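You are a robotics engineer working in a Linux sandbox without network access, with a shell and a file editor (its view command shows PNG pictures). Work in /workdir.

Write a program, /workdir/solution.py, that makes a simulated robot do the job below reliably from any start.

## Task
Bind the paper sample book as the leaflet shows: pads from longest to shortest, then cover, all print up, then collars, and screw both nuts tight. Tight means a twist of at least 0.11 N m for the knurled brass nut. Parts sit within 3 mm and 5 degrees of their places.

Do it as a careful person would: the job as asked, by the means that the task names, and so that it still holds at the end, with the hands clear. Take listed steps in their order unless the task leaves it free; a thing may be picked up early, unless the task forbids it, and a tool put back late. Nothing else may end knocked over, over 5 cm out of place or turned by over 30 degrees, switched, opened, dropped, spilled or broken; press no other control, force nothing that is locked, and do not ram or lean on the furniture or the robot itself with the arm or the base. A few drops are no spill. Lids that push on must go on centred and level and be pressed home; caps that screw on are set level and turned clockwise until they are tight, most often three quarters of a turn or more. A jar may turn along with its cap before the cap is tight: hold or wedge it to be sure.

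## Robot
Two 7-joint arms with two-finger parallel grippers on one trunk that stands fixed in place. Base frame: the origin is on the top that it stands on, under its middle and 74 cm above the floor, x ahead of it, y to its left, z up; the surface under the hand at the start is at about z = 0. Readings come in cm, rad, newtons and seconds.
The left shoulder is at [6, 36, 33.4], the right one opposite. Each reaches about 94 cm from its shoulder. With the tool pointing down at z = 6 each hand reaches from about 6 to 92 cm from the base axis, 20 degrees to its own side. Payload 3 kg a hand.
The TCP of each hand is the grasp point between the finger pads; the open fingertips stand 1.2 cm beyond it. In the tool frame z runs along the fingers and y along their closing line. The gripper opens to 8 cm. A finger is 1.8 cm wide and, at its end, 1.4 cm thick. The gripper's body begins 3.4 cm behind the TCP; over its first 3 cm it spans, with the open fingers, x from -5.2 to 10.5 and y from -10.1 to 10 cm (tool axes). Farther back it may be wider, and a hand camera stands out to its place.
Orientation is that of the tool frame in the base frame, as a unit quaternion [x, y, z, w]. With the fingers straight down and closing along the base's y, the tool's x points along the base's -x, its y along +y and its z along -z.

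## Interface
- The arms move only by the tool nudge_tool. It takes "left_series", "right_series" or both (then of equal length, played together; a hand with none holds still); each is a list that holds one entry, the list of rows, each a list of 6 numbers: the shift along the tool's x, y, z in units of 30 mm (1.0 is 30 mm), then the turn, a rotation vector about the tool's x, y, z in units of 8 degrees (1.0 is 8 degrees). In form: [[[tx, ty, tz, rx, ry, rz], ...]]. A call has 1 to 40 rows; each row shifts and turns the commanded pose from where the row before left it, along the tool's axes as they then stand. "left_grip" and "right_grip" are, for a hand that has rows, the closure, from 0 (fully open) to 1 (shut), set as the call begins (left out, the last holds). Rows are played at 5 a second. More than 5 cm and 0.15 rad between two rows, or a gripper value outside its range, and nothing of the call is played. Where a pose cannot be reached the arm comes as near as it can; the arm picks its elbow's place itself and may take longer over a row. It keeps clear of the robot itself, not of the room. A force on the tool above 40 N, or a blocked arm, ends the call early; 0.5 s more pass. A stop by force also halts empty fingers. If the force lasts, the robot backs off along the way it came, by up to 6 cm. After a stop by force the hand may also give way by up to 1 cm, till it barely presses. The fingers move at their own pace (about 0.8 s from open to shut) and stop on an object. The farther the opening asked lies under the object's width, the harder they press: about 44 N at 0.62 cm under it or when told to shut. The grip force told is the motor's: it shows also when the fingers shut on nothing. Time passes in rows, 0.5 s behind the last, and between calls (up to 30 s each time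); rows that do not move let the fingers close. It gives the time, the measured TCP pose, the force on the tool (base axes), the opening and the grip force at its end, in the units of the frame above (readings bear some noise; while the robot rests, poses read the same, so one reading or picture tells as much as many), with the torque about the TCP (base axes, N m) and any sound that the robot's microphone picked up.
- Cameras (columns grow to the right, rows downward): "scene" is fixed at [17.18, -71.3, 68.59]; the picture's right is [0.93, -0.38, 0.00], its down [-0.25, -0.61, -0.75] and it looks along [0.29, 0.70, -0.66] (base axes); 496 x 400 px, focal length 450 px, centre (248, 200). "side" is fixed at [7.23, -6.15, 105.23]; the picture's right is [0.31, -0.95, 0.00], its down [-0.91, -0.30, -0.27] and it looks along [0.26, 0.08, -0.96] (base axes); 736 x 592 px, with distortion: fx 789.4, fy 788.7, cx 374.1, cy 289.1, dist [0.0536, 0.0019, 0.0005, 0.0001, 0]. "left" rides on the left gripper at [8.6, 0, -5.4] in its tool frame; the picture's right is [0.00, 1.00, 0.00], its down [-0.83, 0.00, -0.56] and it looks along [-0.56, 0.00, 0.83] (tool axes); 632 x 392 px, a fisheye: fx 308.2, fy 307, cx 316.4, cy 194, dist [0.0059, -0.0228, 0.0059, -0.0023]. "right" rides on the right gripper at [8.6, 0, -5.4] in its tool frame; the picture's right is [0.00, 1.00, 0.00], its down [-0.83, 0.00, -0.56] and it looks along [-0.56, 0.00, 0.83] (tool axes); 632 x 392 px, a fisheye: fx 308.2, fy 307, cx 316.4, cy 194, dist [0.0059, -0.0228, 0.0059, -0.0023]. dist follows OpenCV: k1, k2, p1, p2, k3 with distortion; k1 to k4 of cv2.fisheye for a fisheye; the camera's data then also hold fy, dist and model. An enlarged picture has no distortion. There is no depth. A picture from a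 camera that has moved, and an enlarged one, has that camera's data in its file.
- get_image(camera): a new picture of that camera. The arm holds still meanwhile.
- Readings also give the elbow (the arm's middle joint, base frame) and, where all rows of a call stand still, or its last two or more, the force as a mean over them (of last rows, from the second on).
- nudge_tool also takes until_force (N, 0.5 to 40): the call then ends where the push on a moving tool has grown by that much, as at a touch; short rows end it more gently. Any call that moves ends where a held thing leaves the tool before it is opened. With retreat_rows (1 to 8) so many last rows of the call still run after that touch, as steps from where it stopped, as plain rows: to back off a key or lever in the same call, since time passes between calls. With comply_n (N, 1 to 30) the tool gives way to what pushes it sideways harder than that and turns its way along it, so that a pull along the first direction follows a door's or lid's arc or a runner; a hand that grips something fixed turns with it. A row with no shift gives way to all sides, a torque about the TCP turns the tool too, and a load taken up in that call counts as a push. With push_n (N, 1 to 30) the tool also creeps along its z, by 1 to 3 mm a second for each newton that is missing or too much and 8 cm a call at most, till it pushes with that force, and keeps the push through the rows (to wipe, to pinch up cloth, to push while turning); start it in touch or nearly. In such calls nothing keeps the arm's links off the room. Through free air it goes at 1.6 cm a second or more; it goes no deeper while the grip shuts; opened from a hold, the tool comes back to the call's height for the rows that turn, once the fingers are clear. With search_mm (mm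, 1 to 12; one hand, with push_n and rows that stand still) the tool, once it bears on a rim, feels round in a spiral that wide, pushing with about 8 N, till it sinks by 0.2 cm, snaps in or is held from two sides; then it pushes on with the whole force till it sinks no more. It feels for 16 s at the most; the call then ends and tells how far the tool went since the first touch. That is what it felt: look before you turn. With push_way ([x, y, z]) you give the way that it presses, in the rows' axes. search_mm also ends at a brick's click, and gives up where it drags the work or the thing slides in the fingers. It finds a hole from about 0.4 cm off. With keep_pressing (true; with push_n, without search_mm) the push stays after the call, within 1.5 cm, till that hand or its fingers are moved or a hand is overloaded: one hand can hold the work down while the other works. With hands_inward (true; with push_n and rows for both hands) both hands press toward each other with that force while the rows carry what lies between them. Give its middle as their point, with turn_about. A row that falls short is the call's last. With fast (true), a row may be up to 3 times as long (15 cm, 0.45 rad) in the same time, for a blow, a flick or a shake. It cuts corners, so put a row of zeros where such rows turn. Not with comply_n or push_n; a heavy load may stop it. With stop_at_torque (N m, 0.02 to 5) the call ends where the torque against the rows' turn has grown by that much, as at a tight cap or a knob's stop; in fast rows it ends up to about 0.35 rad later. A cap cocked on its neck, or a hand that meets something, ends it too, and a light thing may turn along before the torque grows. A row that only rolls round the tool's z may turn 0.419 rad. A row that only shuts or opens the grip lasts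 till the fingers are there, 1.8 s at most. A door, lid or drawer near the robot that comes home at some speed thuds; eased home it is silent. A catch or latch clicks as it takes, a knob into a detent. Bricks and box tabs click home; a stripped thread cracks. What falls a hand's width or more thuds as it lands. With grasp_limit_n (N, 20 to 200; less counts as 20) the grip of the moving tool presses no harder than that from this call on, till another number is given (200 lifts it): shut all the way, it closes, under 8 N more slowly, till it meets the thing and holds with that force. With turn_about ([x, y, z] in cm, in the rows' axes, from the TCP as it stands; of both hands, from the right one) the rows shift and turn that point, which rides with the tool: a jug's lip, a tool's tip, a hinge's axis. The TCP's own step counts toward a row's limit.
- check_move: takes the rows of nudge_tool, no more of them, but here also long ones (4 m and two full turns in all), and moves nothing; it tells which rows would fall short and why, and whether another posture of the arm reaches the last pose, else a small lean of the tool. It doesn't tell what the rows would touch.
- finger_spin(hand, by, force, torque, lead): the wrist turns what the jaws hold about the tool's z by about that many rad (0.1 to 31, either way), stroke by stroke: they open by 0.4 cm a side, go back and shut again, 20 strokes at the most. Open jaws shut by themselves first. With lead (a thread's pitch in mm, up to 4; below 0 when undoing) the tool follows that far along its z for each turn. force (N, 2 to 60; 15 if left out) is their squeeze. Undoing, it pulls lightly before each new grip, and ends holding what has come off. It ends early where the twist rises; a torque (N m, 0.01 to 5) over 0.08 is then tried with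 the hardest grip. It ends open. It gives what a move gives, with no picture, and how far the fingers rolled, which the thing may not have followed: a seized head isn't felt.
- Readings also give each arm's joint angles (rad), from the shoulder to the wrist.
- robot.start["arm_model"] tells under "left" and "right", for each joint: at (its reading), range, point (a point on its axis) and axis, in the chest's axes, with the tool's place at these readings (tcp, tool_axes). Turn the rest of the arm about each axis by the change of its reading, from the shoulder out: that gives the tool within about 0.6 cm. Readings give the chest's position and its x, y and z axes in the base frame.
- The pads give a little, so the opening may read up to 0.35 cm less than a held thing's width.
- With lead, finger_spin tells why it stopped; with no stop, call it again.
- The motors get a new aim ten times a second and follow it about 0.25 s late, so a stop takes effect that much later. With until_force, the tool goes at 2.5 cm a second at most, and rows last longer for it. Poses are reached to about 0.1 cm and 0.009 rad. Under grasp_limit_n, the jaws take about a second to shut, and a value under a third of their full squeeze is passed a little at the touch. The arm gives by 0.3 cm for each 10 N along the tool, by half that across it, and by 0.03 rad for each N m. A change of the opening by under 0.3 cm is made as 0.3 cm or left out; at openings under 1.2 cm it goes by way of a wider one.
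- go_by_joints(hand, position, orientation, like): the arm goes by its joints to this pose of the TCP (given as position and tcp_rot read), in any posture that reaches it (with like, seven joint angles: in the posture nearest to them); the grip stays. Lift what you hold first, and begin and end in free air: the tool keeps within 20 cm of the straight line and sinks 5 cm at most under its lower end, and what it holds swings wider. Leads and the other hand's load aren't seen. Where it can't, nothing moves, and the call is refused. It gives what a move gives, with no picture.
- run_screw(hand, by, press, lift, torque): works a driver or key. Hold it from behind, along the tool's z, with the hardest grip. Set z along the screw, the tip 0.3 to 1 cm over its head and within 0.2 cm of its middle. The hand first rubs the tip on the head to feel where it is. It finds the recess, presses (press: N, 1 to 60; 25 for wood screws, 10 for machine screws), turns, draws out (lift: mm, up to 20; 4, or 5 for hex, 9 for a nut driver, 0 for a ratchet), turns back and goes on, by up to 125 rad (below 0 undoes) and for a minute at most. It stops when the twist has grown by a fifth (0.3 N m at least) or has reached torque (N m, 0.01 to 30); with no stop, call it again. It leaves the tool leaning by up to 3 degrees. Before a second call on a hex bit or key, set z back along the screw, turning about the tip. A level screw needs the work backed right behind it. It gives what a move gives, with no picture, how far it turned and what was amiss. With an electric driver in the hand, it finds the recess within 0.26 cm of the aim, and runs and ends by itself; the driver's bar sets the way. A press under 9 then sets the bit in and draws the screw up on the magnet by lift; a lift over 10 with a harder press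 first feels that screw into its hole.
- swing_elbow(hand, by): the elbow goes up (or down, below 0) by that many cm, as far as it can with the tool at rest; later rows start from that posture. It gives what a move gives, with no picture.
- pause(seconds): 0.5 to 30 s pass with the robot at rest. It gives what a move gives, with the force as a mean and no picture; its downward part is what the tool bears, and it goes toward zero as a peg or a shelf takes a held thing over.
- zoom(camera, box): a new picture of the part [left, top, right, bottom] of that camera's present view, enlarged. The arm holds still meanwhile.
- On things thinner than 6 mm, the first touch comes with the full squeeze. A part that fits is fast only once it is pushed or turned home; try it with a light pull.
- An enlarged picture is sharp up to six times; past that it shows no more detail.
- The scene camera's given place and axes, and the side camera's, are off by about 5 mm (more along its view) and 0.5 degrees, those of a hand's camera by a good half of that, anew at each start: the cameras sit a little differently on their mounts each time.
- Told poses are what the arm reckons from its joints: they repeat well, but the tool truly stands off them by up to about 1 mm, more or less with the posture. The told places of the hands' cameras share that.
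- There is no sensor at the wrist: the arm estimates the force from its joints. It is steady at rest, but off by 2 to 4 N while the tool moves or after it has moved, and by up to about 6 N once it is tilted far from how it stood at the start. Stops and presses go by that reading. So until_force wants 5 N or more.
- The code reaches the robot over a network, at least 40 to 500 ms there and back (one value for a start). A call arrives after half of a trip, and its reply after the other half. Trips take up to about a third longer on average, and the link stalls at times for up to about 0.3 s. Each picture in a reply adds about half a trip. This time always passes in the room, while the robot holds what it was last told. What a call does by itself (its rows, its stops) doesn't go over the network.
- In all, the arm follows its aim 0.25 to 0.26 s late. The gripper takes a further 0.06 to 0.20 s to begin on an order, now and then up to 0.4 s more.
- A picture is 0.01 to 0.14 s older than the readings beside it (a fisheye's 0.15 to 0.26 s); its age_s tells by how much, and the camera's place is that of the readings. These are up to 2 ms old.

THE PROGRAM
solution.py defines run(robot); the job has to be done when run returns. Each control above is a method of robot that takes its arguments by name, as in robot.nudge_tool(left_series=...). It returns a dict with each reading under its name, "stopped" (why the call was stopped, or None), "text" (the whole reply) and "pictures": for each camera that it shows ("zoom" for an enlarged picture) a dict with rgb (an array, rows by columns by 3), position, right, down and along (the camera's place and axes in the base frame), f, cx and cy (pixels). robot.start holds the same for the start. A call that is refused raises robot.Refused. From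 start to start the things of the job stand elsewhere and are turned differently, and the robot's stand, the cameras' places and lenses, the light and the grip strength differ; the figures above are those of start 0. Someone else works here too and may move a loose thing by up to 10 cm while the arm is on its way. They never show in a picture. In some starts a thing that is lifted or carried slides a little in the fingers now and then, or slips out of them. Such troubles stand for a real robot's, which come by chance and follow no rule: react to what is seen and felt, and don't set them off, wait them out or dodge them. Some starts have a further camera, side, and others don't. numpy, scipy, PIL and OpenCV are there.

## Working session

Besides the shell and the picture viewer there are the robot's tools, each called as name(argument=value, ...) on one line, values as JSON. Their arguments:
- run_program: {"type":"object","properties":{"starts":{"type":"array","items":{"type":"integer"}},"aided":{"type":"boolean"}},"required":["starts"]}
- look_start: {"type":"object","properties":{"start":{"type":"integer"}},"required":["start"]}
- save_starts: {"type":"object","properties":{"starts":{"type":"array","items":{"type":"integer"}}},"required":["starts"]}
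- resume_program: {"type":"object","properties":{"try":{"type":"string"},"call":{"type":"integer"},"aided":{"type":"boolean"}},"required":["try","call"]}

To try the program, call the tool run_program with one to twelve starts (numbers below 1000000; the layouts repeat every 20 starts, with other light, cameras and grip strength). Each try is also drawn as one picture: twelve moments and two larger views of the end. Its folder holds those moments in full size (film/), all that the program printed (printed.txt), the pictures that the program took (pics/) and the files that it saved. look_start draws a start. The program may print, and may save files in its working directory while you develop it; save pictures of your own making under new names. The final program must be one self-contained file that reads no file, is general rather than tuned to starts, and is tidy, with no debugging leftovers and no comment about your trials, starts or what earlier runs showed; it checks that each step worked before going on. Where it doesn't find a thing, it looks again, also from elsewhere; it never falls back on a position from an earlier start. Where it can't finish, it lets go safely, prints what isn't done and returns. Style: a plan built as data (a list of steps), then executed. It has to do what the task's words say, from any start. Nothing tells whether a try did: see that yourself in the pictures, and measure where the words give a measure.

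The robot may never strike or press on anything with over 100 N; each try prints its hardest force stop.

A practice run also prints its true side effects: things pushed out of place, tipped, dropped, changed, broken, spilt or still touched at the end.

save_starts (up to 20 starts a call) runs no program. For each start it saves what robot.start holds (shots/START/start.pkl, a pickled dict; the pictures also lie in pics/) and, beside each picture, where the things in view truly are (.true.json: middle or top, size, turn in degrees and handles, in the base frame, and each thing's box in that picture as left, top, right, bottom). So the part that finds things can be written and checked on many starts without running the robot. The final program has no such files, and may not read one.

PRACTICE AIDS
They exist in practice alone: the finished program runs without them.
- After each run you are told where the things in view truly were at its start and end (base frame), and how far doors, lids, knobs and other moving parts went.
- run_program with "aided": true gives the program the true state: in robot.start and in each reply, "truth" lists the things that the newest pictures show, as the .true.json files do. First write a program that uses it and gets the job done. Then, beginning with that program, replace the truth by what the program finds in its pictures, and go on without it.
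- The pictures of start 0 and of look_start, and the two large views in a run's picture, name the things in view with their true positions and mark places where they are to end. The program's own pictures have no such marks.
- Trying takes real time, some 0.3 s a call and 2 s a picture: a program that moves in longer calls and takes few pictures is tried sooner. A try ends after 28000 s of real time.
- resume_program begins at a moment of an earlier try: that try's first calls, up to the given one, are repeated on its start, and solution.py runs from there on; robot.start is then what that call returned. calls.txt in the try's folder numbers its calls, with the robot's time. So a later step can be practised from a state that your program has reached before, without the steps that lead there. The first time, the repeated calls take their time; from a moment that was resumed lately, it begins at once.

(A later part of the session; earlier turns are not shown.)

```bash
cd /workdir && ls runs | tail -12 && wc -l src/*.py && cat ls.sh && cat build.py
```

```text
035_start57
035_start58
035_start63
035_start64
036_start60
036_start61
036_start64
036_start65
036_start66
036_start67
036_start68
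036_start69
   92 src/a_geometry.py
  102 src/b_shapes.py
  130 src/c_things.py
  266 src/d_vision.py
  212 src/e_hands.py
  361 src/f_bench.py
  513 src/g_job.py
  141 src/z_debug.py
 1817 total
#!/bin/bash
# compact log view: ls.sh run [pattern]
grep -E "${2:-STEP|SETBACK|REFUSED|STOP|END|Trace|Error}" /workdir/runs/$1*/log.txt -h | sed 's/ *$//' | cut -c1-${3:-170}
"""build.py [final] [key=value ...] [exp=file]"""
import glob,sys
src=''.join(open(f).read() for f in sorted(glob.glob('/workdir/src/[a-y]_*.py')))
if 'final' not in sys.argv:
    kv=dict(a.split('=',1) for a in sys.argv[1:] if '=' in a); exp=kv.pop('exp',None)
    cfg=''.join('_CFG[%r] = %s\n'%(k,repr(v) if k=='resume' else v) for k,v in kv.items())
    src+=open('/workdir/src/z_debug.py').read().replace('#CFG#',cfg)
    if exp: src+=open(exp).read()
compile(src,'solution.py','exec'); open('/workdir/solution.py','w').write(src); print(len(src.splitlines()),'lines')
```

```bash
cd /workdir && cat src/g_job.py
```

```text
# ---------------------------------------------------------------------------------- handling

Grasp = namedtuple("Grasp", "cost hold width opening")
Grasp.__doc__ = "A way to take a thing: its pose in the tool, its width there, and the fingers' opening on the way in."

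GRIP_FORCE = 32
PITCHES = (0, 10, 20, 30, 40, 50, -10, -25)
FINGER_ROOM = ((0.45, 0.0), (0.2, 0.5), (0.05, 1.5))  # room to spare, and what it adds to a grasp's cost


def sheet_grasps(thing, offsets, facings):
    """Across the sheet at these offsets from its middle, the camera toward its holes (180) or away (0)."""
    depths = ((min(0.35, 1.5 * thing.half[2]), 0), (0.1, 0.6), (-0.12, 1.2))
    best_view = np.clip(4 * (thing.mouth[0] - 4), 0, 18)
    for offset, facing, pitch, (depth, shallowness), opening in itertools.product(
            offsets, facings, PITCHES, depths, (7.0, 6.3)):
        R = pointing_down(facing, pitch)
        ahead = turn(Z, facing) @ -X
        p = offset * X - 0.9 * np.sin(np.radians(pitch)) * ahead + (finger_drop(pitch) - depth - thing.half[2]) * Z
        cost = abs(offset - 0.4) / 3 + abs(pitch - best_view) / 40 + shallowness + (7 - opening) / 2
        yield Grasp(cost, Pose(p, R).inverse, SHEET_WIDTH, opening)


def upright_grasps(part):
    """From straight above, so that the grooves in the fingers centre the collar or nut."""
    heights = (0.18, 0.35) if part.shape is COLLAR else (0.4, 0.65, 0.95)
    for yaw, height, play in itertools.product(range(-190, 41, 10), heights, (1.0, 0.55)):
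        tool = Pose(part.pose.p + (FINGER_REACH + height - part.half[2]) * Z, pointing_down(yaw))
        cost = abs(yaw) / 200 + 2 * (height - heights[0]) + (1 - play)
        yield Grasp(cost, tool.inverse @ level(part.pose.p, 0), 2 * part.half[0], 2 * part.half[0] + play)


def shifting_grasps(part):
    """All ways to pinch a collar or nut. Best are those from which the hand, by pitching, can stand it up."""
    for yaw, pitch in itertools.product(heading(part.pose.R[:, 2]) + np.arange(0, 360, 15), PITCHES):
        R = pointing_down(yaw, pitch).T @ part.pose.R
        sides = [part.shape.contacts(side * R[1]) @ R.T for side in (1, -1)]
        width, askew = np.ptp(np.vstack(sides)[:, 1]), 45 - abs(angle_between(R[:, 2], Y) % 90 - 45)
        cost = part.unrest(pointing_down(0, righting_pitch(part, R)) @ R) / 12 + askew / 15 + abs(pitch) / 100
        for x, z in itertools.product(np.linspace(-0.75, 0.75, 7), np.linspace(0.45, 1.45, 5)):
            inside = min(np.minimum(FINGER_HALF_WIDTH - np.abs(points[:, 0] + x), FINGER_REACH - points[:, 2] - z).max()
                         for points in sides)
            for play in (1.0, 0.55) if inside > 0.28 else ():
                yield Grasp(cost + 2 * x ** 2 + 2 * (z - 0.4) ** 2 + (1 - play), Pose((x, 0, z), R), width, width + play)


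def righting_pitch(part, R):
    """The pitch at which to set down a collar or nut that has these axes in the tool."""
    return min(range(-25, 51, 5), key=lambda pitch: part.unrest(pointing_down(0, pitch) @ R) + abs(pitch) / 10)


class Handler(Bench):
    """Picking things up and putting them down."""

    def choose_grasp(self, hand, thing, grasps, destinations):
        """The best grasp with room for the hand, from which it can also get to one of the destinations."""
        def reachable(tool):
            key = tuple(np.round(np.r_[tool.p[:2] / 1.5, rotvec(tool.R) * 8]))
            if key not in known:
                known[key] = self.can_reach(hand, tool)
            return known[key]

        known, options = {}, []
        for grasp in grasps:
            tool = thing.pose @ grasp.hold.inverse
            cost = grasp.cost + hand.strain(tool) + sum(sameness(tool, tried) for tried in thing.tried_grasps)
            options += [(cost + tightness, grasp, tool, padding) for padding, tightness in FINGER_ROOM]
        for _, grasp, tool, padding in sorted(options, key=lambda option: option[0]):
            if self.has_room(tool, grasp.opening, thing, padding) and reachable(tool):
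                if any(reachable(goal) for goal in itertools.islice(destinations(thing, grasp.hold), 4)):
                    return grasp
        return None

    def pick_up(self, hand, thing, grasp):
        self.travel(hand, (thing.pose @ grasp.hold.inverse).shifted(APPROACH * Z), opening=grasp.opening)
        self.last_look(hand, thing)
        tool = thing.pose @ grasp.hold.inverse
        thing.tried_grasps.append(tool)
        if not self.has_room(tool.shifted(0.1 * Z), grasp.opening, thing, padding=0):
            raise Setback(f"there is no room for the fingers at the {thing.name}")
        hand.settle(tool.shifted(1.6 * Z), tolerance=0.1)
        short = hand.feel(hand.aim.shifted(-1.6 * Z))
        if short > 0.35:
            raise Setback(f"the fingers landed on something beside the {thing.name}")
        if short:
            hand.move(hand.aim.shifted(0.12 * Z))
        hand.close(GRIP_FORCE)
        if not -0.45 < hand.opening - grasp.width < 0.2:
            hand.open(grasp.opening)
            raise Setback(f"the fingers did not close on the {thing.name}")
        hand.load, hand.hold, hand.taken_at = thing, grasp.hold, hand.aim
        threaded = np.linalg.norm((self.book.inverse @ thing.pose @ thing.mouth - thing.seat @ thing.mouth)[:2]) < 0.5
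        lift = TIP_HEIGHT + 1 - (thing.pose @ thing.mouth)[2] if threaded else 0
        hand.move(hand.aim.shifted(max(lift, APPROACH) * Z), step=0.8)

    def last_look(self, hand, thing):
        """Just above the thing, make sure that it is still there and take its exact place."""
        if thing.is_round:
            view = hand.look(thing.pose.p + box_corners((1.5, 1.5, 1)))
            match = identify([view], thing.shape, [thing.pose], (0.5, 0.5) + (FIXED,) * 4, play=0.8, good=0.65)
        else:
            view = hand.look()
            match = self.refine(thing, [view], [thing.pose], play=1.2)
            self.refit_boards([view], thing.pose.p)
        if match.score < 0.45:
            raise Setback(f"the {thing.name} is no longer where it was")
        thing.pose = match.pose

    def check_load(self, hand):
        """Measure how the load sits in the fingers; it may have slid or pivoted. Gives the picture."""
        thing, tool = hand.load, hand.pose
        held = tool @ hand.hold
        if thing.is_round:
            view = hand.look(held.p + box_corners((1, 1, 1)))
        else:
            front = thing.grid[(hand.hold @ thing.grid)[:, 0] > -1.5]
            view = hand.look(held @ front)
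        pivot = tool @ (0, 0, 0.8)
        poses = [held.turned(turn(tool.R[:, 1], angle), pivot) for angle in (0, -4, 4, -9, 9, -15, 15, -24, 24)]
        freedom = (0.4, 0.1, 0.4, FIXED, 6, FIXED) if thing.is_round else (0.5, 0.1, 0.4, 1, 6, 1)
        match = identify([view], thing.shape, poses, freedom, play=1.2, good=0.65, axes=tool.R)
        if match.score < 0.4:
            raise Setback(f"the {thing.name} sits askew in the fingers")
        hand.hold = tool.inverse @ match.pose
        return view

    def resting_places(self, thing, hold):
        """Tool poses at which a thing, held like this, can be left lying tidily; the nearest first."""
        return self.open_spots(thing, hold) if thing.is_round else self.vacant_slots(thing, hold)

    def open_spots(self, part, hold):
        """On the emptied pad boards, a tipped part lying lengthwise so that the hand can pitch freely over it."""
        pitch = righting_pitch(part, hold.R)
        turns = [pointing_down(yaw, pitch) for yaw in sorted(range(-180, 180, 15), key=abs)]
        turns = [R for R in turns if part.unrest(R @ hold.R) < TOPPLING_LEAN or abs((R @ hold.R)[1, 2]) < 0.14]
        solid = np.vstack([HAND_BODY, *finger_parts(3.2), hold @ part.shape.rings[:, :3]])
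        spots = [board.pose @ (x, y, BOARD_TOP / 2) for board in self.pad_boards for x in (-3, 3) for y in (-7.3, 7.3)]
        for spot in sorted(spots, key=lambda spot: np.linalg.norm(spot - part.pose.p)):
            if all(self.has_room(Pose(spot + 2 * Z, pointing_down(0, extreme)), 3.0, part) for extreme in (-25, 50)):
                for R in turns[:2]:
                    tool = Pose(spot - R @ hold.p, R).at_height(spot[2] + 0.12 - (solid @ R[2]).min())
                    if self.has_room(tool, 3.2, part):
                        yield tool

    def vacant_slots(self, thing, hold):
        blocks = self.blocks(thing)
        slots = [level(board.pose @ (x, 0, 0), board.pose.yaw + swing) for board in self.pad_boards
                 for x in MIDDLE_SLOTS for swing in (90, -90) if abs(wrap(board.pose.yaw + swing - self.book.yaw)) < 90]
        for slot in sorted(slots, key=lambda slot: np.linalg.norm(slot.p - thing.pose.p)):
            tool = slot.at_height(thing.height) @ hold.inverse
            vacant = surface_heights(blocks, slot @ (1.1 * thing.grid)).max() < RAIL_TOP + 0.1
            if vacant and self.has_room(tool.shifted(0.2 * Z), 7.0, thing, padding=0.1):
                yield tool

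    def put_down(self, hand):
        """Leave the load at a tidy place or, failing that, where it was taken from."""
        thing = hand.load
        places = itertools.islice(self.resting_places(thing, hand.hold), 12)
        tool = next((tool for tool in places if self.can_reach(hand, tool)), hand.taken_at)
        self.travel(hand, tool.shifted(APPROACH * Z))
        hand.move(tool.shifted(1.2 * Z), step=0.8)
        hand.feel(tool.shifted(0.05 * Z))
        hand.open(hand.opening + 1.4)
        left_at = tool @ hand.hold
        thing.pose = Pose(left_at.p) if thing.is_round else left_at
        hand.move(hand.aim.shifted(APPROACH * Z), step=0.8)

    def rearrange(self, thing, grasps):
        """Move a thing that lies awkwardly to where the left hand can take it as it needs to."""
        for hand, other in ((self.left, self.right), (self.right, self.left)):
            self.park(other)
            grasp = self.choose_grasp(hand, thing, grasps, self.resting_places)
            if grasp:
                if not hand.calibrated:
                    self.calibrate(hand)
                self.pick_up(hand, thing, grasp)
                self.check_load(hand)
                self.put_down(hand)
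                return
        raise Setback(f"neither hand can get at the {thing.name}")

    def clear_hands(self):
        """Put down whatever is held, and raise both hands out of the way."""
        for hand in (self.left, self.right):
            if not hand.load and hand.read("gripper_force") > 5:
                hand.open(min(1.3 * hand.opening, FULL_OPENING))
            heights = [z for z in (14, 11, 8) if z > hand.aim.p[2]]
            raised = next((pose for pose in map(hand.aim.at_height, heights) if hand.reaches(pose)), None)
            if raised:
                hand.move(raised, step=0.8)
            if hand.load:
                self.put_down(hand)


# ----------------------------------------------------------------------------------- binding

SIGHTING_OFFSETS = ((2.4, 0), (3.4, 0), (4.5, 0), (5.5, 0), (0, 6.8), (0, -6.8), (-2.5, 6.8), (-2.5, -6.8))
ENTRY_DEPTH = 0.9
STROKE = 50
NUT_CLEAR, NUT_LIGHT_GRIP, NUT_HARD_GRIP = 2.3, 1.5, 0.0
TIGHT = 0.11
TWIST_MARGIN = 0.03
TRIAL_TURN = 6
STACK_GIVE = 0.08


class Binder(Handler):
    """The steps of the job. Each begins with a fresh look, so that it can be repeated after a setback."""

    def get_bearings(self):
        for hand in (self.right, self.left):
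            if self.book is None and hand.aim.p[2] < 32:
                hand.move(hand.aim.at_height(33))
        self.survey()
        self.calibrate(self.left)
        self.survey()
        self.sweep_for(self.collars + self.nuts, self.cover_board.pose.p, stretches=3)

    def over_seat(self, thing, hold, height):
        """The tool pose that holds the thing level over its seat, with its mouth at this height over the tips."""
        target = self.book @ thing.seat.at_height(height + thing.half[2])
        if not thing.is_round:
            return target @ hold.inverse
        R = pointing_down(self.book.yaw - 90 + (STROKE if thing.shape is NUT else -STROKE) * 0.8)
        R = aligning(R @ hold.R[:, 2], Z) @ R
        return Pose(target.p - R @ hold.p, R)

    def release_pose(self, thing, hold):
        """As low over the seat as the fingers can go."""
        tool = self.over_seat(thing, hold, (thing.seat @ thing.mouth)[2])
        overhang = (self.book @ thing.seat @ thing.mouth)[2] - (tool @ finger_parts(0)[0])[:, 2].min()
        return tool.shifted(max(overhang + 0.2, 0) * Z)

    def sighting_poses(self, thing, hold):
        """Tool poses that hold the thing beside the posts, so that the camera sees them past it."""
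        above = self.over_seat(thing, hold, 0.9 + 0.9 * self.nuts[0].bound)
        ahead = unit(above.R[:, 0] * (1, 1, 0))
        tips = self.book @ box_corners((0.4, 2.2, 0.45)) - 0.45 * Z
        for back, aside in SIGHTING_OFFSETS:
            tool = above.shifted(aside * above.R[:, 1] - back * ahead)
            view = self.left.lens_at(tool, 2 * thing.half[1])
            view.cover(tool @ hold @ thing.corners)
            if view.sees(tips).all():
                yield tool

    def seat_places(self, thing, hold):
        """The release pose, if the thing can be threaded when it is held like this."""
        tool = self.release_pose(thing, hold)
        room = thing.is_round or self.has_room(tool, 7.2, thing)
        return [tool] if room and any(self.sighting_poses(thing, hold)) else []

    def load_height(self):
        """How far the mouth of the left hand's load is over the tips."""
        return (self.book.inverse @ self.left.pose @ self.left.hold @ self.left.load.mouth)[2]

    def sight_posts(self):
        """Hold the load beside the posts and measure both."""
        hand, thing = self.left, self.left.load
        poses = self.sighting_poses(thing, hand.hold)
        tool = next((tool for tool in poses if hand.reaches(self.in_aisle(tool, tool.p[2]), tool)), None)
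        if tool is None:
            raise Setback(f"the {thing.name} hides the posts")
        self.travel(hand, tool)
        view = self.check_load(hand)
        if not thing.is_round and holes_shown(view, thing, hand.pose @ hand.hold) < 0.45:
            raise Setback(f"the holes of the {thing.name} are not at this end")
        self.locate_posts(hand)

    def enter(self, depth):
        """Bring the load down over the posts' tips by this much."""
        hand, thing = self.left, self.left.load
        for miss in ((0, 0), (0, 0), (0.12, 0), (-0.12, 0), (0, 0.12), (0, -0.12)):
            self.sight_posts()
            above = self.over_seat(thing, hand.hold, 0.4).shifted(self.book.R[:, :2] @ miss)
            hand.move(above.at_height(hand.aim.p[2]), step=1.5)
            hand.settle(above, hand.hold @ thing.mouth)
            hand.feel(hand.aim.shifted(-(0.4 + depth) * Z), step=0.08)
            self.check_load(hand)
            if self.load_height() < -0.6 * depth:
                return
            hand.move(hand.aim.shifted((1 + depth) * Z), step=0.4)
        raise Setback(f"the {thing.name} will not go onto the posts")

    def pass_shoulder(self):
        """A hole's rim catches where the thread meets the shank, so ease the load past it with a slight sway."""
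        hand, thing = self.left, self.left.load
        for _ in range(4):
            drop = self.load_height() + THREAD_LENGTH + 0.3
            rows = np.arange(1, 33)
            hand.play([hand.aim.shifted(0.13 * np.sin(row * np.pi / 4) * self.book.R[:, 0] - drop * row / 32 * Z)
                       for row in rows])
            self.check_load(hand)
            if self.load_height() < -THREAD_LENGTH - 0.15:
                return
            hand.settle(self.over_seat(thing, hand.hold, -ENTRY_DEPTH), hand.hold @ thing.mouth)
        raise Setback(f"the {thing.name} sticks on the posts")

    def slide_on(self):
        """Thread the sheet or collar that the left hand holds, let go of it at its seat and see that it lies there."""
        hand, thing = self.left, self.left.load
        self.enter(ENTRY_DEPTH)
        self.pass_shoulder()
        release = hand.aim.at_height(self.release_pose(thing, hand.hold).p[2])
        if hand.feel(release, step=0.25, force=8) > 0.6:
            raise Setback(f"the {thing.name} does not slide down the posts")
        self.let_go_and_check()

    def let_go_and_check(self):
        hand, thing = self.left, self.left.load
        hand.open(2 * thing.half[1] + (0.8 if thing.is_round else 1.6))
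        thing.pose = self.book @ thing.seat
        raised = hand.aim.shifted(APPROACH * Z)
        hand.move(raised, raised, step=0.8)
        if thing.is_round:
            view = hand.look(thing.pose.p + box_corners((1.5, 1.5, 1)))
            match = identify([view], thing.shape, [thing.pose], (0.1, 0.1, 0.5, 1, 1, FIXED), play=0.8, good=0.6)
        else:
            match = self.refine(thing, [hand.look()], [thing.pose], play=0.8)
        thing.pose = match.pose
        if match.score < 0.4 or not self.confirm_seated(thing):
            raise Setback(f"the {thing.name} did not settle in its place")

    def confirm_seated(self, thing):
        off = self.book.inverse @ thing.pose @ thing.mouth - thing.seat @ thing.mouth
        level_enough = (thing.lean(thing.pose.R) < 12 if thing.is_round else
                        thing.pose.tilt < 4.5 and abs(wrap(thing.pose.yaw - self.book.yaw)) < 5)
        thing.bound = bool(np.hypot(*off[:2]) < 0.5 and abs(off[2]) < 0.25 and level_enough)
        self.set_book(self.book)
        return thing.bound

    def add_sheet(self, index):
        thing = self.sheets[index]
        for _ in range(3):
            self.survey()
            self.find_sheet(thing)
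            if self.confirm_seated(thing):
                return
            grasps = sheet_grasps(thing, (0, 0.7, -0.7, 1.4, -1.4), [180])
            grasp = self.choose_grasp(self.left, thing, grasps, self.seat_places)
            if grasp:
                self.pick_up(self.left, thing, grasp)
                self.slide_on()
                return
            reach = thing.half[0] - 1
            self.rearrange(thing, list(sheet_grasps(thing, np.linspace(-reach, reach, int(reach) * 2 + 1), [180, 0])))
        raise Setback(f"the {thing.name} cannot be taken the right way round")

    def fetch(self, part):
        """Get a collar or nut upright into the left hand. False if it turns out to be in its place already."""
        for _ in range(4):
            self.survey()
            self.find_small_part(part)
            if self.confirm_seated(part):
                return False
            if part.lean(part.pose.R) < 8:
                part.pose = Pose(part.pose.p)
                grasp = self.choose_grasp(self.left, part, upright_grasps(part), self.seat_places)
                if grasp:
                    self.pick_up(self.left, part, grasp)
                    return True
            self.rearrange(part, list(shifting_grasps(part)))
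        raise Setback(f"the {part.name} cannot be stood upright")

    def add_collar(self, index):
        if self.fetch(self.collars[index]):
            self.slide_on()

    def add_nut(self, index):
        if self.fetch(self.nuts[index]):
            self.enter(NUT_SLIP_ON + 0.05)
            self.let_go_and_check()

    def astride_book(self):
        """The right hand's pose with a finger on either side of the book's far end, well away from the nuts."""
        height = self.book.p[2] - TIP_HEIGHT + MAT_TOP + 0.25 + finger_drop(-25)
        return Pose(self.book @ (-17.6 * X), pointing_down(self.book.yaw, -25)).at_height(height)

    def steady_book(self):
        """Set the right hand astride the book, so that it cannot turn along with a nut."""
        hand = self.right
        if np.linalg.norm(hand.aim.p - self.astride_book().p) < 1.5:
            return
        self.survey()
        self.stand_over(self.left, self.book.p, (2, 0, 4), self.book.yaw - 90)
        self.travel(hand, self.astride_book().shifted(5 * Z), opening=FULL_OPENING)
        self.locate_posts(self.left)
        hand.settle(self.astride_book().shifted(2.5 * Z), tolerance=0.15)
        if hand.feel(hand.aim.shifted(-2.5 * Z)) > 0.3:
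            raise Setback("the right hand landed on the book")

    def around_nut(self, index, yaw):
        """The left hand's pose for turning a nut; within the stroke its fingers miss the other one."""
        middle = self.book @ self.collars[index].seat.p + (COLLAR.half[2] + NUT.half[2]) * Z
        return Pose(middle + 0.85 * Z, pointing_down(self.book.yaw - 90 + yaw))

    def hover_over_nut(self, index, yaw):
        self.travel(self.left, self.around_nut(index, yaw).shifted(APPROACH * Z), opening=NUT_CLEAR)

    def gap_under_nut(self, index):
        """Look at a nut from two sides; gives how far it is off its collar, below 0 once it squeezes the pads."""
        hand, nut, views = self.left, self.nuts[index], []
        for yaw in (-STROKE, STROKE):
            self.hover_over_nut(index, yaw)
            self.locate_posts(hand)
            views.append(hand.look(nut.pose.p + box_corners((1.5, 1.5, 1))))
        match = identify(views, NUT, [nut.pose], (0.3, 0.3, 0.4, 2, 2, FIXED), play=0.8, good=0.7)
        if match.score < 0.5:
            raise Setback("the nut is not to be seen on its post")
        nut.seat = nut.seat.at_height(match.pose.p[2] - self.book.p[2])
        return (nut.seat @ nut.mouth - self.collars[index].seat.p)[2] - COLLAR.half[2]

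    def reach_for_nut(self, index):
        hand = self.left
        self.hover_over_nut(index, STROKE)
        self.locate_posts(hand)
        tool = self.around_nut(index, STROKE)
        hand.settle(tool.shifted(2.2 * Z))
        if hand.feel(hand.aim.shifted(-2.2 * Z), step=0.25) > 0.3:
            raise Setback("the fingers landed on a nut")

    def leave_nut(self):
        self.left.move(self.left.aim.shifted(APPROACH * Z), step=1.2)

    def run_nut_down(self, index):
        """Spin a nut down onto its collar, with a grip so light that it slips once the nut is snug."""
        hand, nut = self.left, self.nuts[index]
        advance = THREAD_PITCH * 2 * STROKE / 360
        self.steady_book()
        for _ in range(4):
            gap = self.gap_under_nut(index)
            if gap < 0.06:
                return
            self.reach_for_nut(index)
            for _ in range(round((gap + STACK_GIVE) / advance)):
                hand.roll(2 * STROKE, NUT_LIGHT_GRIP)
                hand.roll(-2 * STROKE, NUT_CLEAR)
                nut.seat = nut.seat.shifted(-advance * Z)
            self.leave_nut()
        raise Setback("the nut does not go down")

    def try_twist(self):
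        """Give the nut a short, hard twist. The torque that goes as the fingers open is what it stood."""
        hand = self.left
        hand.roll(TRIAL_TURN, NUT_HARD_GRIP)
        twisting = hand.read("moment")[2]
        hand.open(NUT_CLEAR)
        return twisting - hand.read("moment")[2]

    def tighten_nut(self, index):
        """Turn the nut with the hardest grip until it has twice stood the twist asked for, and one stroke more."""
        hand, twists = self.left, []
        self.steady_book()
        self.hover_over_nut(index, STROKE)
        self.right.close(20)
        if abs(self.right.opening - SHEET_WIDTH) > 0.4:
            raise Setback("the right hand has no hold of the book")
        self.reach_for_nut(index)
        for _ in range(12):
            hand.roll(2 * STROKE - 3 * TRIAL_TURN, NUT_HARD_GRIP)
            hand.open(NUT_CLEAR)
            if sum(twist >= TIGHT + TWIST_MARGIN for twist in twists) >= 2:
                self.right.open(FULL_OPENING)
                self.leave_nut()
                print(f"The {POST_NAMES[index]} nut stood a twist of {max(twists):.2f} N m.")
                self.nuts[index].seat = self.nuts[index].seat.shifted(-STACK_GIVE * Z)
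                return
            twists += [self.try_twist() for _ in range(3)]
            hand.roll(-2 * STROKE, NUT_CLEAR)
        raise Setback("the nut does not come tight")

    def withdraw(self):
        self.clear_hands()
        self.park(self.right)
        self.park(self.left)

    def carry_out(self, step):
        for attempt in range(ATTEMPTS):
            try:
                if attempt:
                    self.clear_hands()
                step.action(self, *step.arguments)
                return True
            except Setback as setback:
                print(f"{step.title}: {setback}")
        return False


# -------------------------------------------------------------------------------------- plan

Step = namedtuple("Step", "title action arguments")

ATTEMPTS = 6
SHEET_NAMES = [name for name, _, _ in PADS] + ["cover"]
POST_NAMES = ["first", "second"]
PLAN = [
    Step("find the parts", Binder.get_bearings, ()),
    *[Step(f"put on the {name}", Binder.add_sheet, (i,)) for i, name in enumerate(SHEET_NAMES)],
    *[Step(f"put on the {name} collar", Binder.add_collar, (i,)) for i, name in enumerate(POST_NAMES)],
    *[Step(f"put on the {name} nut", Binder.add_nut, (i,)) for i, name in enumerate(POST_NAMES)],
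    *[Step(f"run the {name} nut down", Binder.run_nut_down, (i,)) for i, name in enumerate(POST_NAMES)],
    *[Step(f"tighten the {name} nut", Binder.tighten_nut, (i,)) for i, name in enumerate(POST_NAMES)],
    Step("take the hands away", Binder.withdraw, ()),
]


def run(robot):
    binder = Binder(robot)
    for index, step in enumerate(PLAN):
        if not binder.carry_out(step):
            binder.carry_out(PLAN[-1])
            print("Not done:", "; ".join(step.title for step in PLAN[index:]))
            return
    print("The book is bound and both nuts are tight.")
```

```bash
cd /workdir && cat src/f_bench.py
```

```text
# ------------------------------------------------------------------------------------- bench

SURVEY_POSE = Pose((24, 0, 30), pointing_down(0))
PARKING = {"left": Pose((45, 48, 45), pointing_down(0)), "right": Pose((45, -48, 45), pointing_down(0))}
TABLE_MIDDLE, TABLE_SIZE = np.array([36, 0, 1.5]), (54, 104)
AISLE_X = 36
APPROACH = 3.5


class Bench:
    """What is where on the table, how to get about among it, and how to find it."""

    def __init__(self, robot):
        link = Link(robot)
        self.left = Hand(link, "left", shoulder=(6, 36), middle_yaw=-80)
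        self.right = Hand(link, "right", shoulder=(6, -36), middle_yaw=95)
        self.back_board = Thing("back board", Slab(20, SHEET_WIDTH, 0.4), BLACK, MAT_TOP + 0.2)
        self.sheets = [sheet(name, length, 0.6, colour) for name, length, colour in PADS]
        self.sheets.append(sheet("cover", 8.4, 0.3, BLACK))
        self.collars = [Thing("collar", COLLAR, STEEL, COLLAR.half[2]) for _ in POST_OFFSETS]
        self.nuts = [Thing("nut", NUT, BRASS, NUT.half[2]) for _ in POST_OFFSETS]
        self.mat = Thing("mat", Slab(27, 15, MAT_TOP), GREEN, MAT_TOP / 2)
        self.pad_boards = [Thing("pad board", PAD_BOARD, WOOD, BOARD_TOP / 2) for _ in range(2)]
        self.cover_board = Thing("cover board", COVER_BOARD, WOOD, BOARD_TOP / 2)
        self.leaflet = Thing("leaflet", Slab(42, 29.7, 0.05), WHITE, 0)
        self.supports = [self.mat, *self.pad_boards, self.cover_board]
        self.things = [*self.supports, self.leaflet, self.back_board, *self.sheets, *self.collars, *self.nuts]
        self.book = self.overview = None
        self.back_board.bound = True
        top = -POST_LENGTH - 2 * self.back_board.half[2]
        for layer in (self.back_board, *self.sheets):
            layer.seat = Pose(top * Z - layer.mouth)
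            top += 2 * layer.half[2]
        for y, collar, nut in zip(POST_OFFSETS, self.collars, self.nuts):
            collar.seat, nut.seat = Pose((0, y, top) - collar.mouth), Pose((0, y, -NUT_SLIP_ON) - nut.mouth)

    def set_book(self, pose):
        self.book = pose
        for thing in self.things:
            if thing.bound:
                thing.pose = pose @ thing.seat

    # Getting about

    def blocks(self, *ignored):
        ignored += (self.left.load, self.right.load)
        blocks = [block for thing in self.things if thing.pose and thing not in ignored for block in thing.blocks()]
        posts = POST_OFFSETS if self.book else ()
        return blocks + [Block(self.book @ Pose(y * Y), np.array([0.25, 0.25, 0]), 0.25) for y in posts]

    def has_room(self, tool, opening, thing=None, padding=0.3):
        """Whether the hand fits in at this pose, its fingers on either side of the thing."""
        blocks = self.blocks(thing)
        return (distances(blocks, tool @ np.vstack(finger_parts(opening)), padding).min() > 0.07
                and distances(blocks, tool @ HAND_BODY, 0.3).min() > 0.05)

    @staticmethod
    def in_aisle(pose, height):
        return Pose((AISLE_X, pose.p[1], height), pose.R)

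    def can_reach(self, hand, tool):
        return hand.reaches(self.in_aisle(tool, max(tool.p[2], 10)), tool.shifted(APPROACH * Z), tool)

    def routes(self, start, goal):
        """Ways from one pose to another, short and low ones first."""
        routes = [[goal]]
        for height in (6, 8, 10, 12, 15, 20, 32):
            if height >= min(start.p[2], goal.p[2]):
                up, down = (pose.at_height(max(height, pose.p[2])) for pose in (start, goal))
                out, back = self.in_aisle(start, height), self.in_aisle(goal, height)
                routes += [[*via, goal] for via in ([up, down], [out, down], [up, back], [out, back],
                                                    [up, out, back, down])]
        return sorted(routes, key=lambda route: max(pose.p[2] for pose in route) + sum(
            np.linalg.norm(b.p - a.p) for a, b in zip([start, *route], route)))

    def travel(self, hand, goal, opening=None):
        """Take the hand, with its load, to the goal by a way that is clear."""
        points = [HAND_BODY, *finger_parts(hand.opening), *finger_parts(opening or hand.opening)]
        points = np.vstack(points + ([hand.hold @ hand.load.grid] if hand.load else []))
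        blocks = self.blocks()

        def clearance(poses):
            return distances(blocks, np.array([pose @ points for pose in poses]), 0.3).min()

        needed = min(1.0, clearance([hand.aim, goal]) - 0.1)
        clear = (route for route in self.routes(hand.aim, goal) if clearance(hand.path(route, 1.5)) >= needed)
        for route in itertools.islice(clear, 10):
            if hand.reaches(*route):
                with_pauses = [pose for corner in route for pose in (corner, corner)]
                hand.move(*with_pauses, step=2.5 if hand.load else 4.0, opening=opening)
                return
        raise Setback(f"the {hand.side} hand has no clear way")

    def park(self, hand):
        if np.linalg.norm(hand.aim.p - PARKING[hand.side].p) > 2:
            self.travel(hand, PARKING[hand.side])
            hand.keep_posture()

    def stand_over(self, hand, point, spot, yaw):
        """Bring the hand to where the point lies at this spot of the tool's frame, or as nearly as it can."""
        for pitch, rise, swing in itertools.product((0, 25, -15), (0, 4), (0, -20, 20, -60, -100)):
            R = pointing_down(yaw + swing, pitch)
            tool = Pose(point - R @ spot + rise * Z, R)
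            if self.has_room(tool.shifted(-Z), FULL_OPENING, padding=1) and hand.reaches(self.in_aisle(tool, 15), tool):
                self.travel(hand, tool)
                return
        raise Setback(f"the {hand.side} hand cannot get a view")

    # Finding the large things

    def survey(self):
        """Look over the whole table from above, and bring the places of the large things up to date."""
        self.park(self.right)
        self.travel(self.left, SURVEY_POSE, opening=1.5)
        self.left.keep_posture()
        self.overview = self.left.look()
        for thing in self.sheets:
            if not thing.bound:
                thing.pose = self.spot(thing)
        if self.cover_board.pose is None:
            cover = self.sheets[-1].pose.at_height(self.cover_board.height)
            self.cover_board.pose = max((pose @ Pose(-COVER_SLOT * X) for pose in (cover, end_for_end(cover))),
                                        key=lambda pose: self.overview.colour_contrast(self.cover_board, pose))
        for support in self.supports:
            support.pose = self.spot(support, hidden_by=self.sheets + self.supports, good=0.65)
        self.find_leaflet()
        self.find_book()

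    def spot(self, thing, hidden_by=(), good=0.8):
        """The pose of a flat thing in the overview: where it last was or, failing that, anywhere."""
        def merit(match):
            return match.score + 0.6 * view.colour_contrast(thing, match.pose) - thing.doubt(match.pose)

        def fits_around(pose):
            nudges = (0 * X, X, -X, Y, -Y) if thing in self.supports else (0 * X, X, -X)
            return [fit([view], thing.shape, pose @ Pose(nudge), LYING_FLAT, 0.6) for nudge in nudges]

        view = self.overview.without(other.pose @ other.corners for other in hidden_by
                                     if other.pose and other is not thing)
        matches = fits_around(thing.pose) if thing.pose else []
        if max(map(merit, matches), default=0) < good:
            chart = view.from_above(TABLE_MIDDLE, TABLE_SIZE, 4.5)
            turns = [level((*view.camera.p[:2], thing.height), yaw) for yaw in range(0, 180, 3)]
            for start in search(chart, Slab(*2 * thing.half), turns, thing.colour, count=4, apart=2.5):
                matches += fits_around(start.pose)
        best = max(matches, key=merit)
        if merit(best) < 0.3:
            raise Setback(f"the {thing.name} is not to be seen")
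        if thing.pose and abs(wrap(best.pose.yaw - thing.pose.yaw)) > 90:
            return end_for_end(best.pose)
        return best.pose

    def find_leaflet(self):
        """The leaflet leans back from the far side of the table; its foot gives it away."""
        if self.leaflet.pose is None:
            foot, slope = Slab(42, 3, 0.05), turn(X, LEAFLET_SLOPE)
            far_side = TABLE_MIDDLE + TABLE_SIZE[0] / 3 * X
            turns = [Pose(far_side, turn(Z, yaw) @ slope).at_height(1.5 * slope[2, 1]) for yaw in range(-110, -69, 2)]
            feet = search(self.overview.from_above(TABLE_MIDDLE, TABLE_SIZE, 4.5), foot, turns, WHITE, count=6, apart=1.5)
            starts = [match.pose @ Pose((self.leaflet.half[1] - 1.5) * Y) for match in feet]
        else:
            starts = [self.leaflet.pose]
        self.leaflet.pose = best_of(fit([self.overview], self.leaflet.shape, start, LYING_FLAT, 1.0)
                                    for start in starts).pose

    def find_book(self):
        if self.book and self.match_posts(self.left, self.book, play=0.8).score > 0.55:
            return
        top = [layer for layer in (self.back_board, *self.sheets) if layer.bound][-1]
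        outline = self.spot(top)
        guesses = [(pose @ top.seat.inverse).at_height(TIP_HEIGHT) for pose in (outline, end_for_end(outline))]
        match = best_of(self.match_posts(self.left, guess, play=2.0) for guess in guesses)
        if match.score < 0.4:
            raise Setback("the posts are not to be seen")
        self.set_book(match.pose)

    def posts_in_sight(self):
        """What shows of the posts' upper ends just now."""
        return Group(*[(NUT, nut.seat.p) if nut.bound else (post_tip(0.9 if collar.bound else THREAD_LENGTH), y * Y)
                       for y, collar, nut in zip(POST_OFFSETS, self.collars, self.nuts)])

    def match_posts(self, hand, guess, play, depth=0.0):
        """Find the posts within `play` cm of the guess and within `depth` cm along the line of sight."""
        shape = self.posts_in_sight()
        view = hand.look(guess @ box_corners(shape.half + play / 2))
        if hand.load:
            view.cover(hand.pose @ hand.hold @ hand.load.corners)
        ray = unit(guess.p - view.camera.p)
        poses = [guess] + [level(guess.p + d * ray, guess.yaw + swing)
                           for d in np.arange(-depth, depth + 0.1, 0.25) for swing in (0, -3, 3, -7, 7)]
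        return identify([view], shape, poses, (0.5, 0.5, depth + FIXED, FIXED, FIXED, 3), play, good=0.75)

    def locate_posts(self, hand):
        match = self.match_posts(hand, self.book, play=1.5, depth=0 if self.nuts[0].bound else 0.25)
        if match.score < 0.5 or abs(match.pose.p[2] - TIP_HEIGHT) > 0.4:
            raise Setback("the posts are not where they were")
        self.set_book(match.pose)

    def calibrate(self, hand):
        """Seen from all round, the posts show how the hand's camera is shifted on its mount."""
        facing = self.book.yaw - (180 if hand is self.left else 0)
        rows, offsets, yaws = [], [], []
        for swing in (100, 35, -35, -100):
            self.stand_over(hand, self.book.p, (2, 0, 4), facing + swing)
            match = self.match_posts(hand, self.book, play=2.0, depth=1.0)
            if match.score < 0.55:
                raise Setback("the posts are not where they were")
            rows.append(np.hstack([(hand.pose @ hand.mount).R, -np.eye(3)[:, :2]]))
            offsets.append(TIP_HEIGHT * Z - match.pose.p)
            yaws.append(match.pose.yaw)
        rows, offsets = np.vstack(rows), np.concatenate(offsets)
        solution = np.linalg.lstsq(rows, offsets, rcond=None)[0]
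        if np.abs(rows @ solution - offsets).max() > 0.15:
            raise Setback("the views of the posts disagree")
        hand.mount, hand.calibrated = hand.mount @ Pose(solution[:3]), True
        self.set_book(level((*solution[3:], TIP_HEIGHT), yaws[1]))

    # Finding the loose parts

    def refine(self, thing, views, poses, play):
        """Fit a loose part in any attitude; if it may as well be lying flat on what is under it, take it so."""
        free = identify(views, thing.shape, poses, LOOSE, play, good=0.75)
        flat = fit(views, thing.shape, level(free.pose.p, free.pose.yaw), LEVEL, 0.25)
        if flat.score < free.score - 0.06:
            return free
        under = surface_heights(self.blocks(thing), flat.pose @ (thing.grid * (0.3 if thing.is_round else 0.8)))
        resting = flat.pose.at_height(under.max() + thing.half[2])
        return Match(resting, flat.score) if abs(resting.p[2] - flat.pose.p[2]) < 0.4 else flat

    def find_sheet(self, thing):
        """Spot the sheet in the overview and enlarge it; go closer unless it plainly lies flat."""
        outline = self.spot(thing)
        for close, least, most_tilt in ((False, 0.65, 3), (True, 0.45, 60)):
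            if close:
                self.stand_over(self.left, outline.p, (4, 0, 13), (outline.yaw + 45) % 180 - 135)
            view = self.left.look(outline @ (thing.corners * 1.15))
            pose, score = match_sheet(view, thing, outline)
            rivals = [fit([view], other.shape, pose @ Pose((thing.half[0] - other.half[0]) * X), LOOSE, 0.25).score
                      for other in self.sheets if 0 < abs(other.half[0] - thing.half[0]) < 1]
            if (score > max(least, max(rivals) - 0.03) and pose.tilt < most_tilt
                    and holes_shown(view, thing, pose) > 0.42 and shows_print(view, thing, pose)):
                thing.pose = self.refine(thing, [view], [pose], play=0.5).pose
                return
        thing.mirages.append(outline.p)
        raise Setback(f"the {thing.name} is not to be seen lying print up")

    def refit_boards(self, views, near):
        """Take the exact places of the boards near a point from close views."""
        for board in (*self.pad_boards, self.cover_board):
            if (np.abs(board.pose.inverse @ near)[:2] < board.half[:2] + 4).all():
                board.pose = fit(views, board.shape, board.pose, (0.2, 0.2, FIXED, FIXED, FIXED, 0.5), 0.5).pose

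    def lying_at(self, part, views, view, pose):
        """Fits of a collar or nut that one of the views shows at this pose, at each height where it might rest."""
        blocks = self.blocks(self.leaflet, *self.collars, *self.nuts)
        ray = (pose.p - view.camera.p) / (pose.p - view.camera.p)[2]
        for ground in {0.0, *(round(block.pose.p[2] + block.half[2], 1) for block in blocks)}:
            there = pose.shifted(ray * (ground + part.depth(pose.R) - pose.p[2]))
            if np.abs(surface_heights(blocks, there.p + 1.5 * part.grid) - ground).min() < 0.1:
                yield fit(views, part.shape, there, ROUGHLY, 0.25)

    def sightings(self, kinds, middle):
        """Look at a stretch of the table from above and aslant; lists what might be a collar or nut there."""
        printed = [thing.pose @ thing.corners for thing in (self.leaflet, *self.sheets) if not thing.bound]
        tiles, pictures = (middle - 4.5 * Y, middle + 4.5 * Y), []
        for spot in ((1, 0, 16), (-5, 0, 9)):
            self.stand_over(self.left, middle, spot, 0)
            pictures.append([self.left.look(tile + box_corners((8.5, 5.5, 0))).without(printed) for tile in tiles])
        for tile, views in zip(tiles, zip(*pictures)):
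            for view, kind in itertools.product(views, kinds):
                patch = view.from_above(tile, (20, 12), 18)
                for start in search(patch, kind.shape, attitudes(kind.shape, tile), kind.colour, count=4, apart=1.3):
                    for match in self.lying_at(kind, views, view, start.pose):
                        yield kind.shape, Match(match.pose, match.score + 0.25 * start.score - kind.doubt(match.pose))

    def places_taken(self, parts):
        return [other.pose.p for other in self.collars + self.nuts if other.pose and other not in parts]

    def sweep_for(self, parts, near, stretches):
        """Search for collars and nuts, stretch by stretch and nearest first, until each has a convincing place."""
        kinds = {part.shape: part for part in parts}.values()
        middle = self.cover_board.pose.at_height(0.7).p
        middles = [middle + (x, y, 0) for x in (0, -17) for y in (-9, 9, -27, 27)]
        sightings, found = [], {}
        for middle in sorted(middles, key=lambda middle: np.linalg.norm(middle - near))[:stretches]:
            sightings += self.sightings(kinds, middle)
            found = share_out(parts, sightings, self.places_taken(parts))
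            if len(found) == len(parts) and min(match.score for match in found.values()) > 0.66:
                break
        for part in parts:
            part.pose = found[part].pose if part in found else None

    def examine(self, part):
        """Take two close views of the place where a collar or nut is thought to be."""
        near, views, surroundings = part.pose.p, [], []
        for spot in ((-2, -2, 7), (1, 4, 6)):
            self.stand_over(self.left, near, spot, 0)
            views.append(self.left.look(near + box_corners((1.5, 1.5, 1))))
            surroundings.append(self.left.look())
        self.refit_boards(surroundings, near)
        matches = [identify(views, part.shape, [part.pose], LOOSE, play=0.8, good=0.75)]
        for view in views if matches[0].score < 0.75 else ():
            patch = view.from_above(near, (5, 5), 24)
            for start in likeliest(patch, part.shape, attitudes(part.shape, near, thorough=True), part.colour)[:6]:
                matches += self.lying_at(part, views, view, start.pose)
        found = share_out([part], [(part.shape, match) for match in matches], self.places_taken([part]))
        return self.refine(part, views, [found[part].pose], play=0.3) if found else Match(part.pose, 0.0)

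    def find_small_part(self, part):
        """Make sure of a collar's or nut's place; where it is not there, search for it and try again."""
        near = (part.pose or self.cover_board.pose).p
        for _ in range(5):
            if part.pose is None:
                self.sweep_for([part], near, stretches=8)
            if part.pose:
                expected, match = part.pose, self.examine(part)
                part.pose = match.pose if match.score > 0.58 else None
                if part.pose is None:
                    part.mirages.append(expected.p)
                elif np.linalg.norm(match.pose.p - expected.p) < 0.8:
                    return
        raise Setback(f"a {part.name} is not to be found")


def end_for_end(pose):
    return pose @ Pose(R=turn(Z, 180))


def leanings(pose):
    """The pose of a sheet, and ways in which it might instead lie propped on something."""
    return [pose] + [pose @ Pose(R=turn(axis, angle)) for axis in (X, Y) for angle in (-30, -14, -6, 6, 14, 30)]


def match_sheet(view, thing, guess):
    """See how a sheet lies, and at which of its ends the holes are."""
    matches = [identify([view], thing.shape, leanings(pose), LOOSE, play=1.5, good=0.75)
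               for pose in (guess, end_for_end(guess))]
    matches += [fit([view], thing.shape, end_for_end(match.pose), LOOSE, 0.25) for match in matches]
    return max(matches, key=lambda match: match.score + 0.5 * holes_shown(view, thing, match.pose))


def attitudes(shape, point, thorough=False):
    """Ways in which a collar or nut may lie at this point."""
    tilts = (25, 47, 68, 90) if thorough else (47, 90) if shape is COLLAR else (90,)
    turns = [np.eye(3)] + ([turn(Y, 180)] if shape is NUT else [])
    turns += [turn(Z, yaw) @ turn(Y, tilt) for tilt in tilts
              for yaw in range(0, 180 if shape is COLLAR and tilt == 90 else 360, 20)]
    return [Pose(point, R) for R in turns]


def share_out(parts, sightings, taken):
    """Give each part the best sighting of its shape that is not at a place already taken."""
    found, taken = {}, list(taken)
    for shape, match in sorted(sightings, key=lambda sighting: -sighting[1].score):
        wanting = [part for part in parts if part.shape is shape and part not in found]
        if wanting and match.score > 0.45 and all(np.linalg.norm(match.pose.p - p) > 1.4 for p in taken):
            found[wanting[0]] = match
            taken.append(match.pose.p)
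    return found
```

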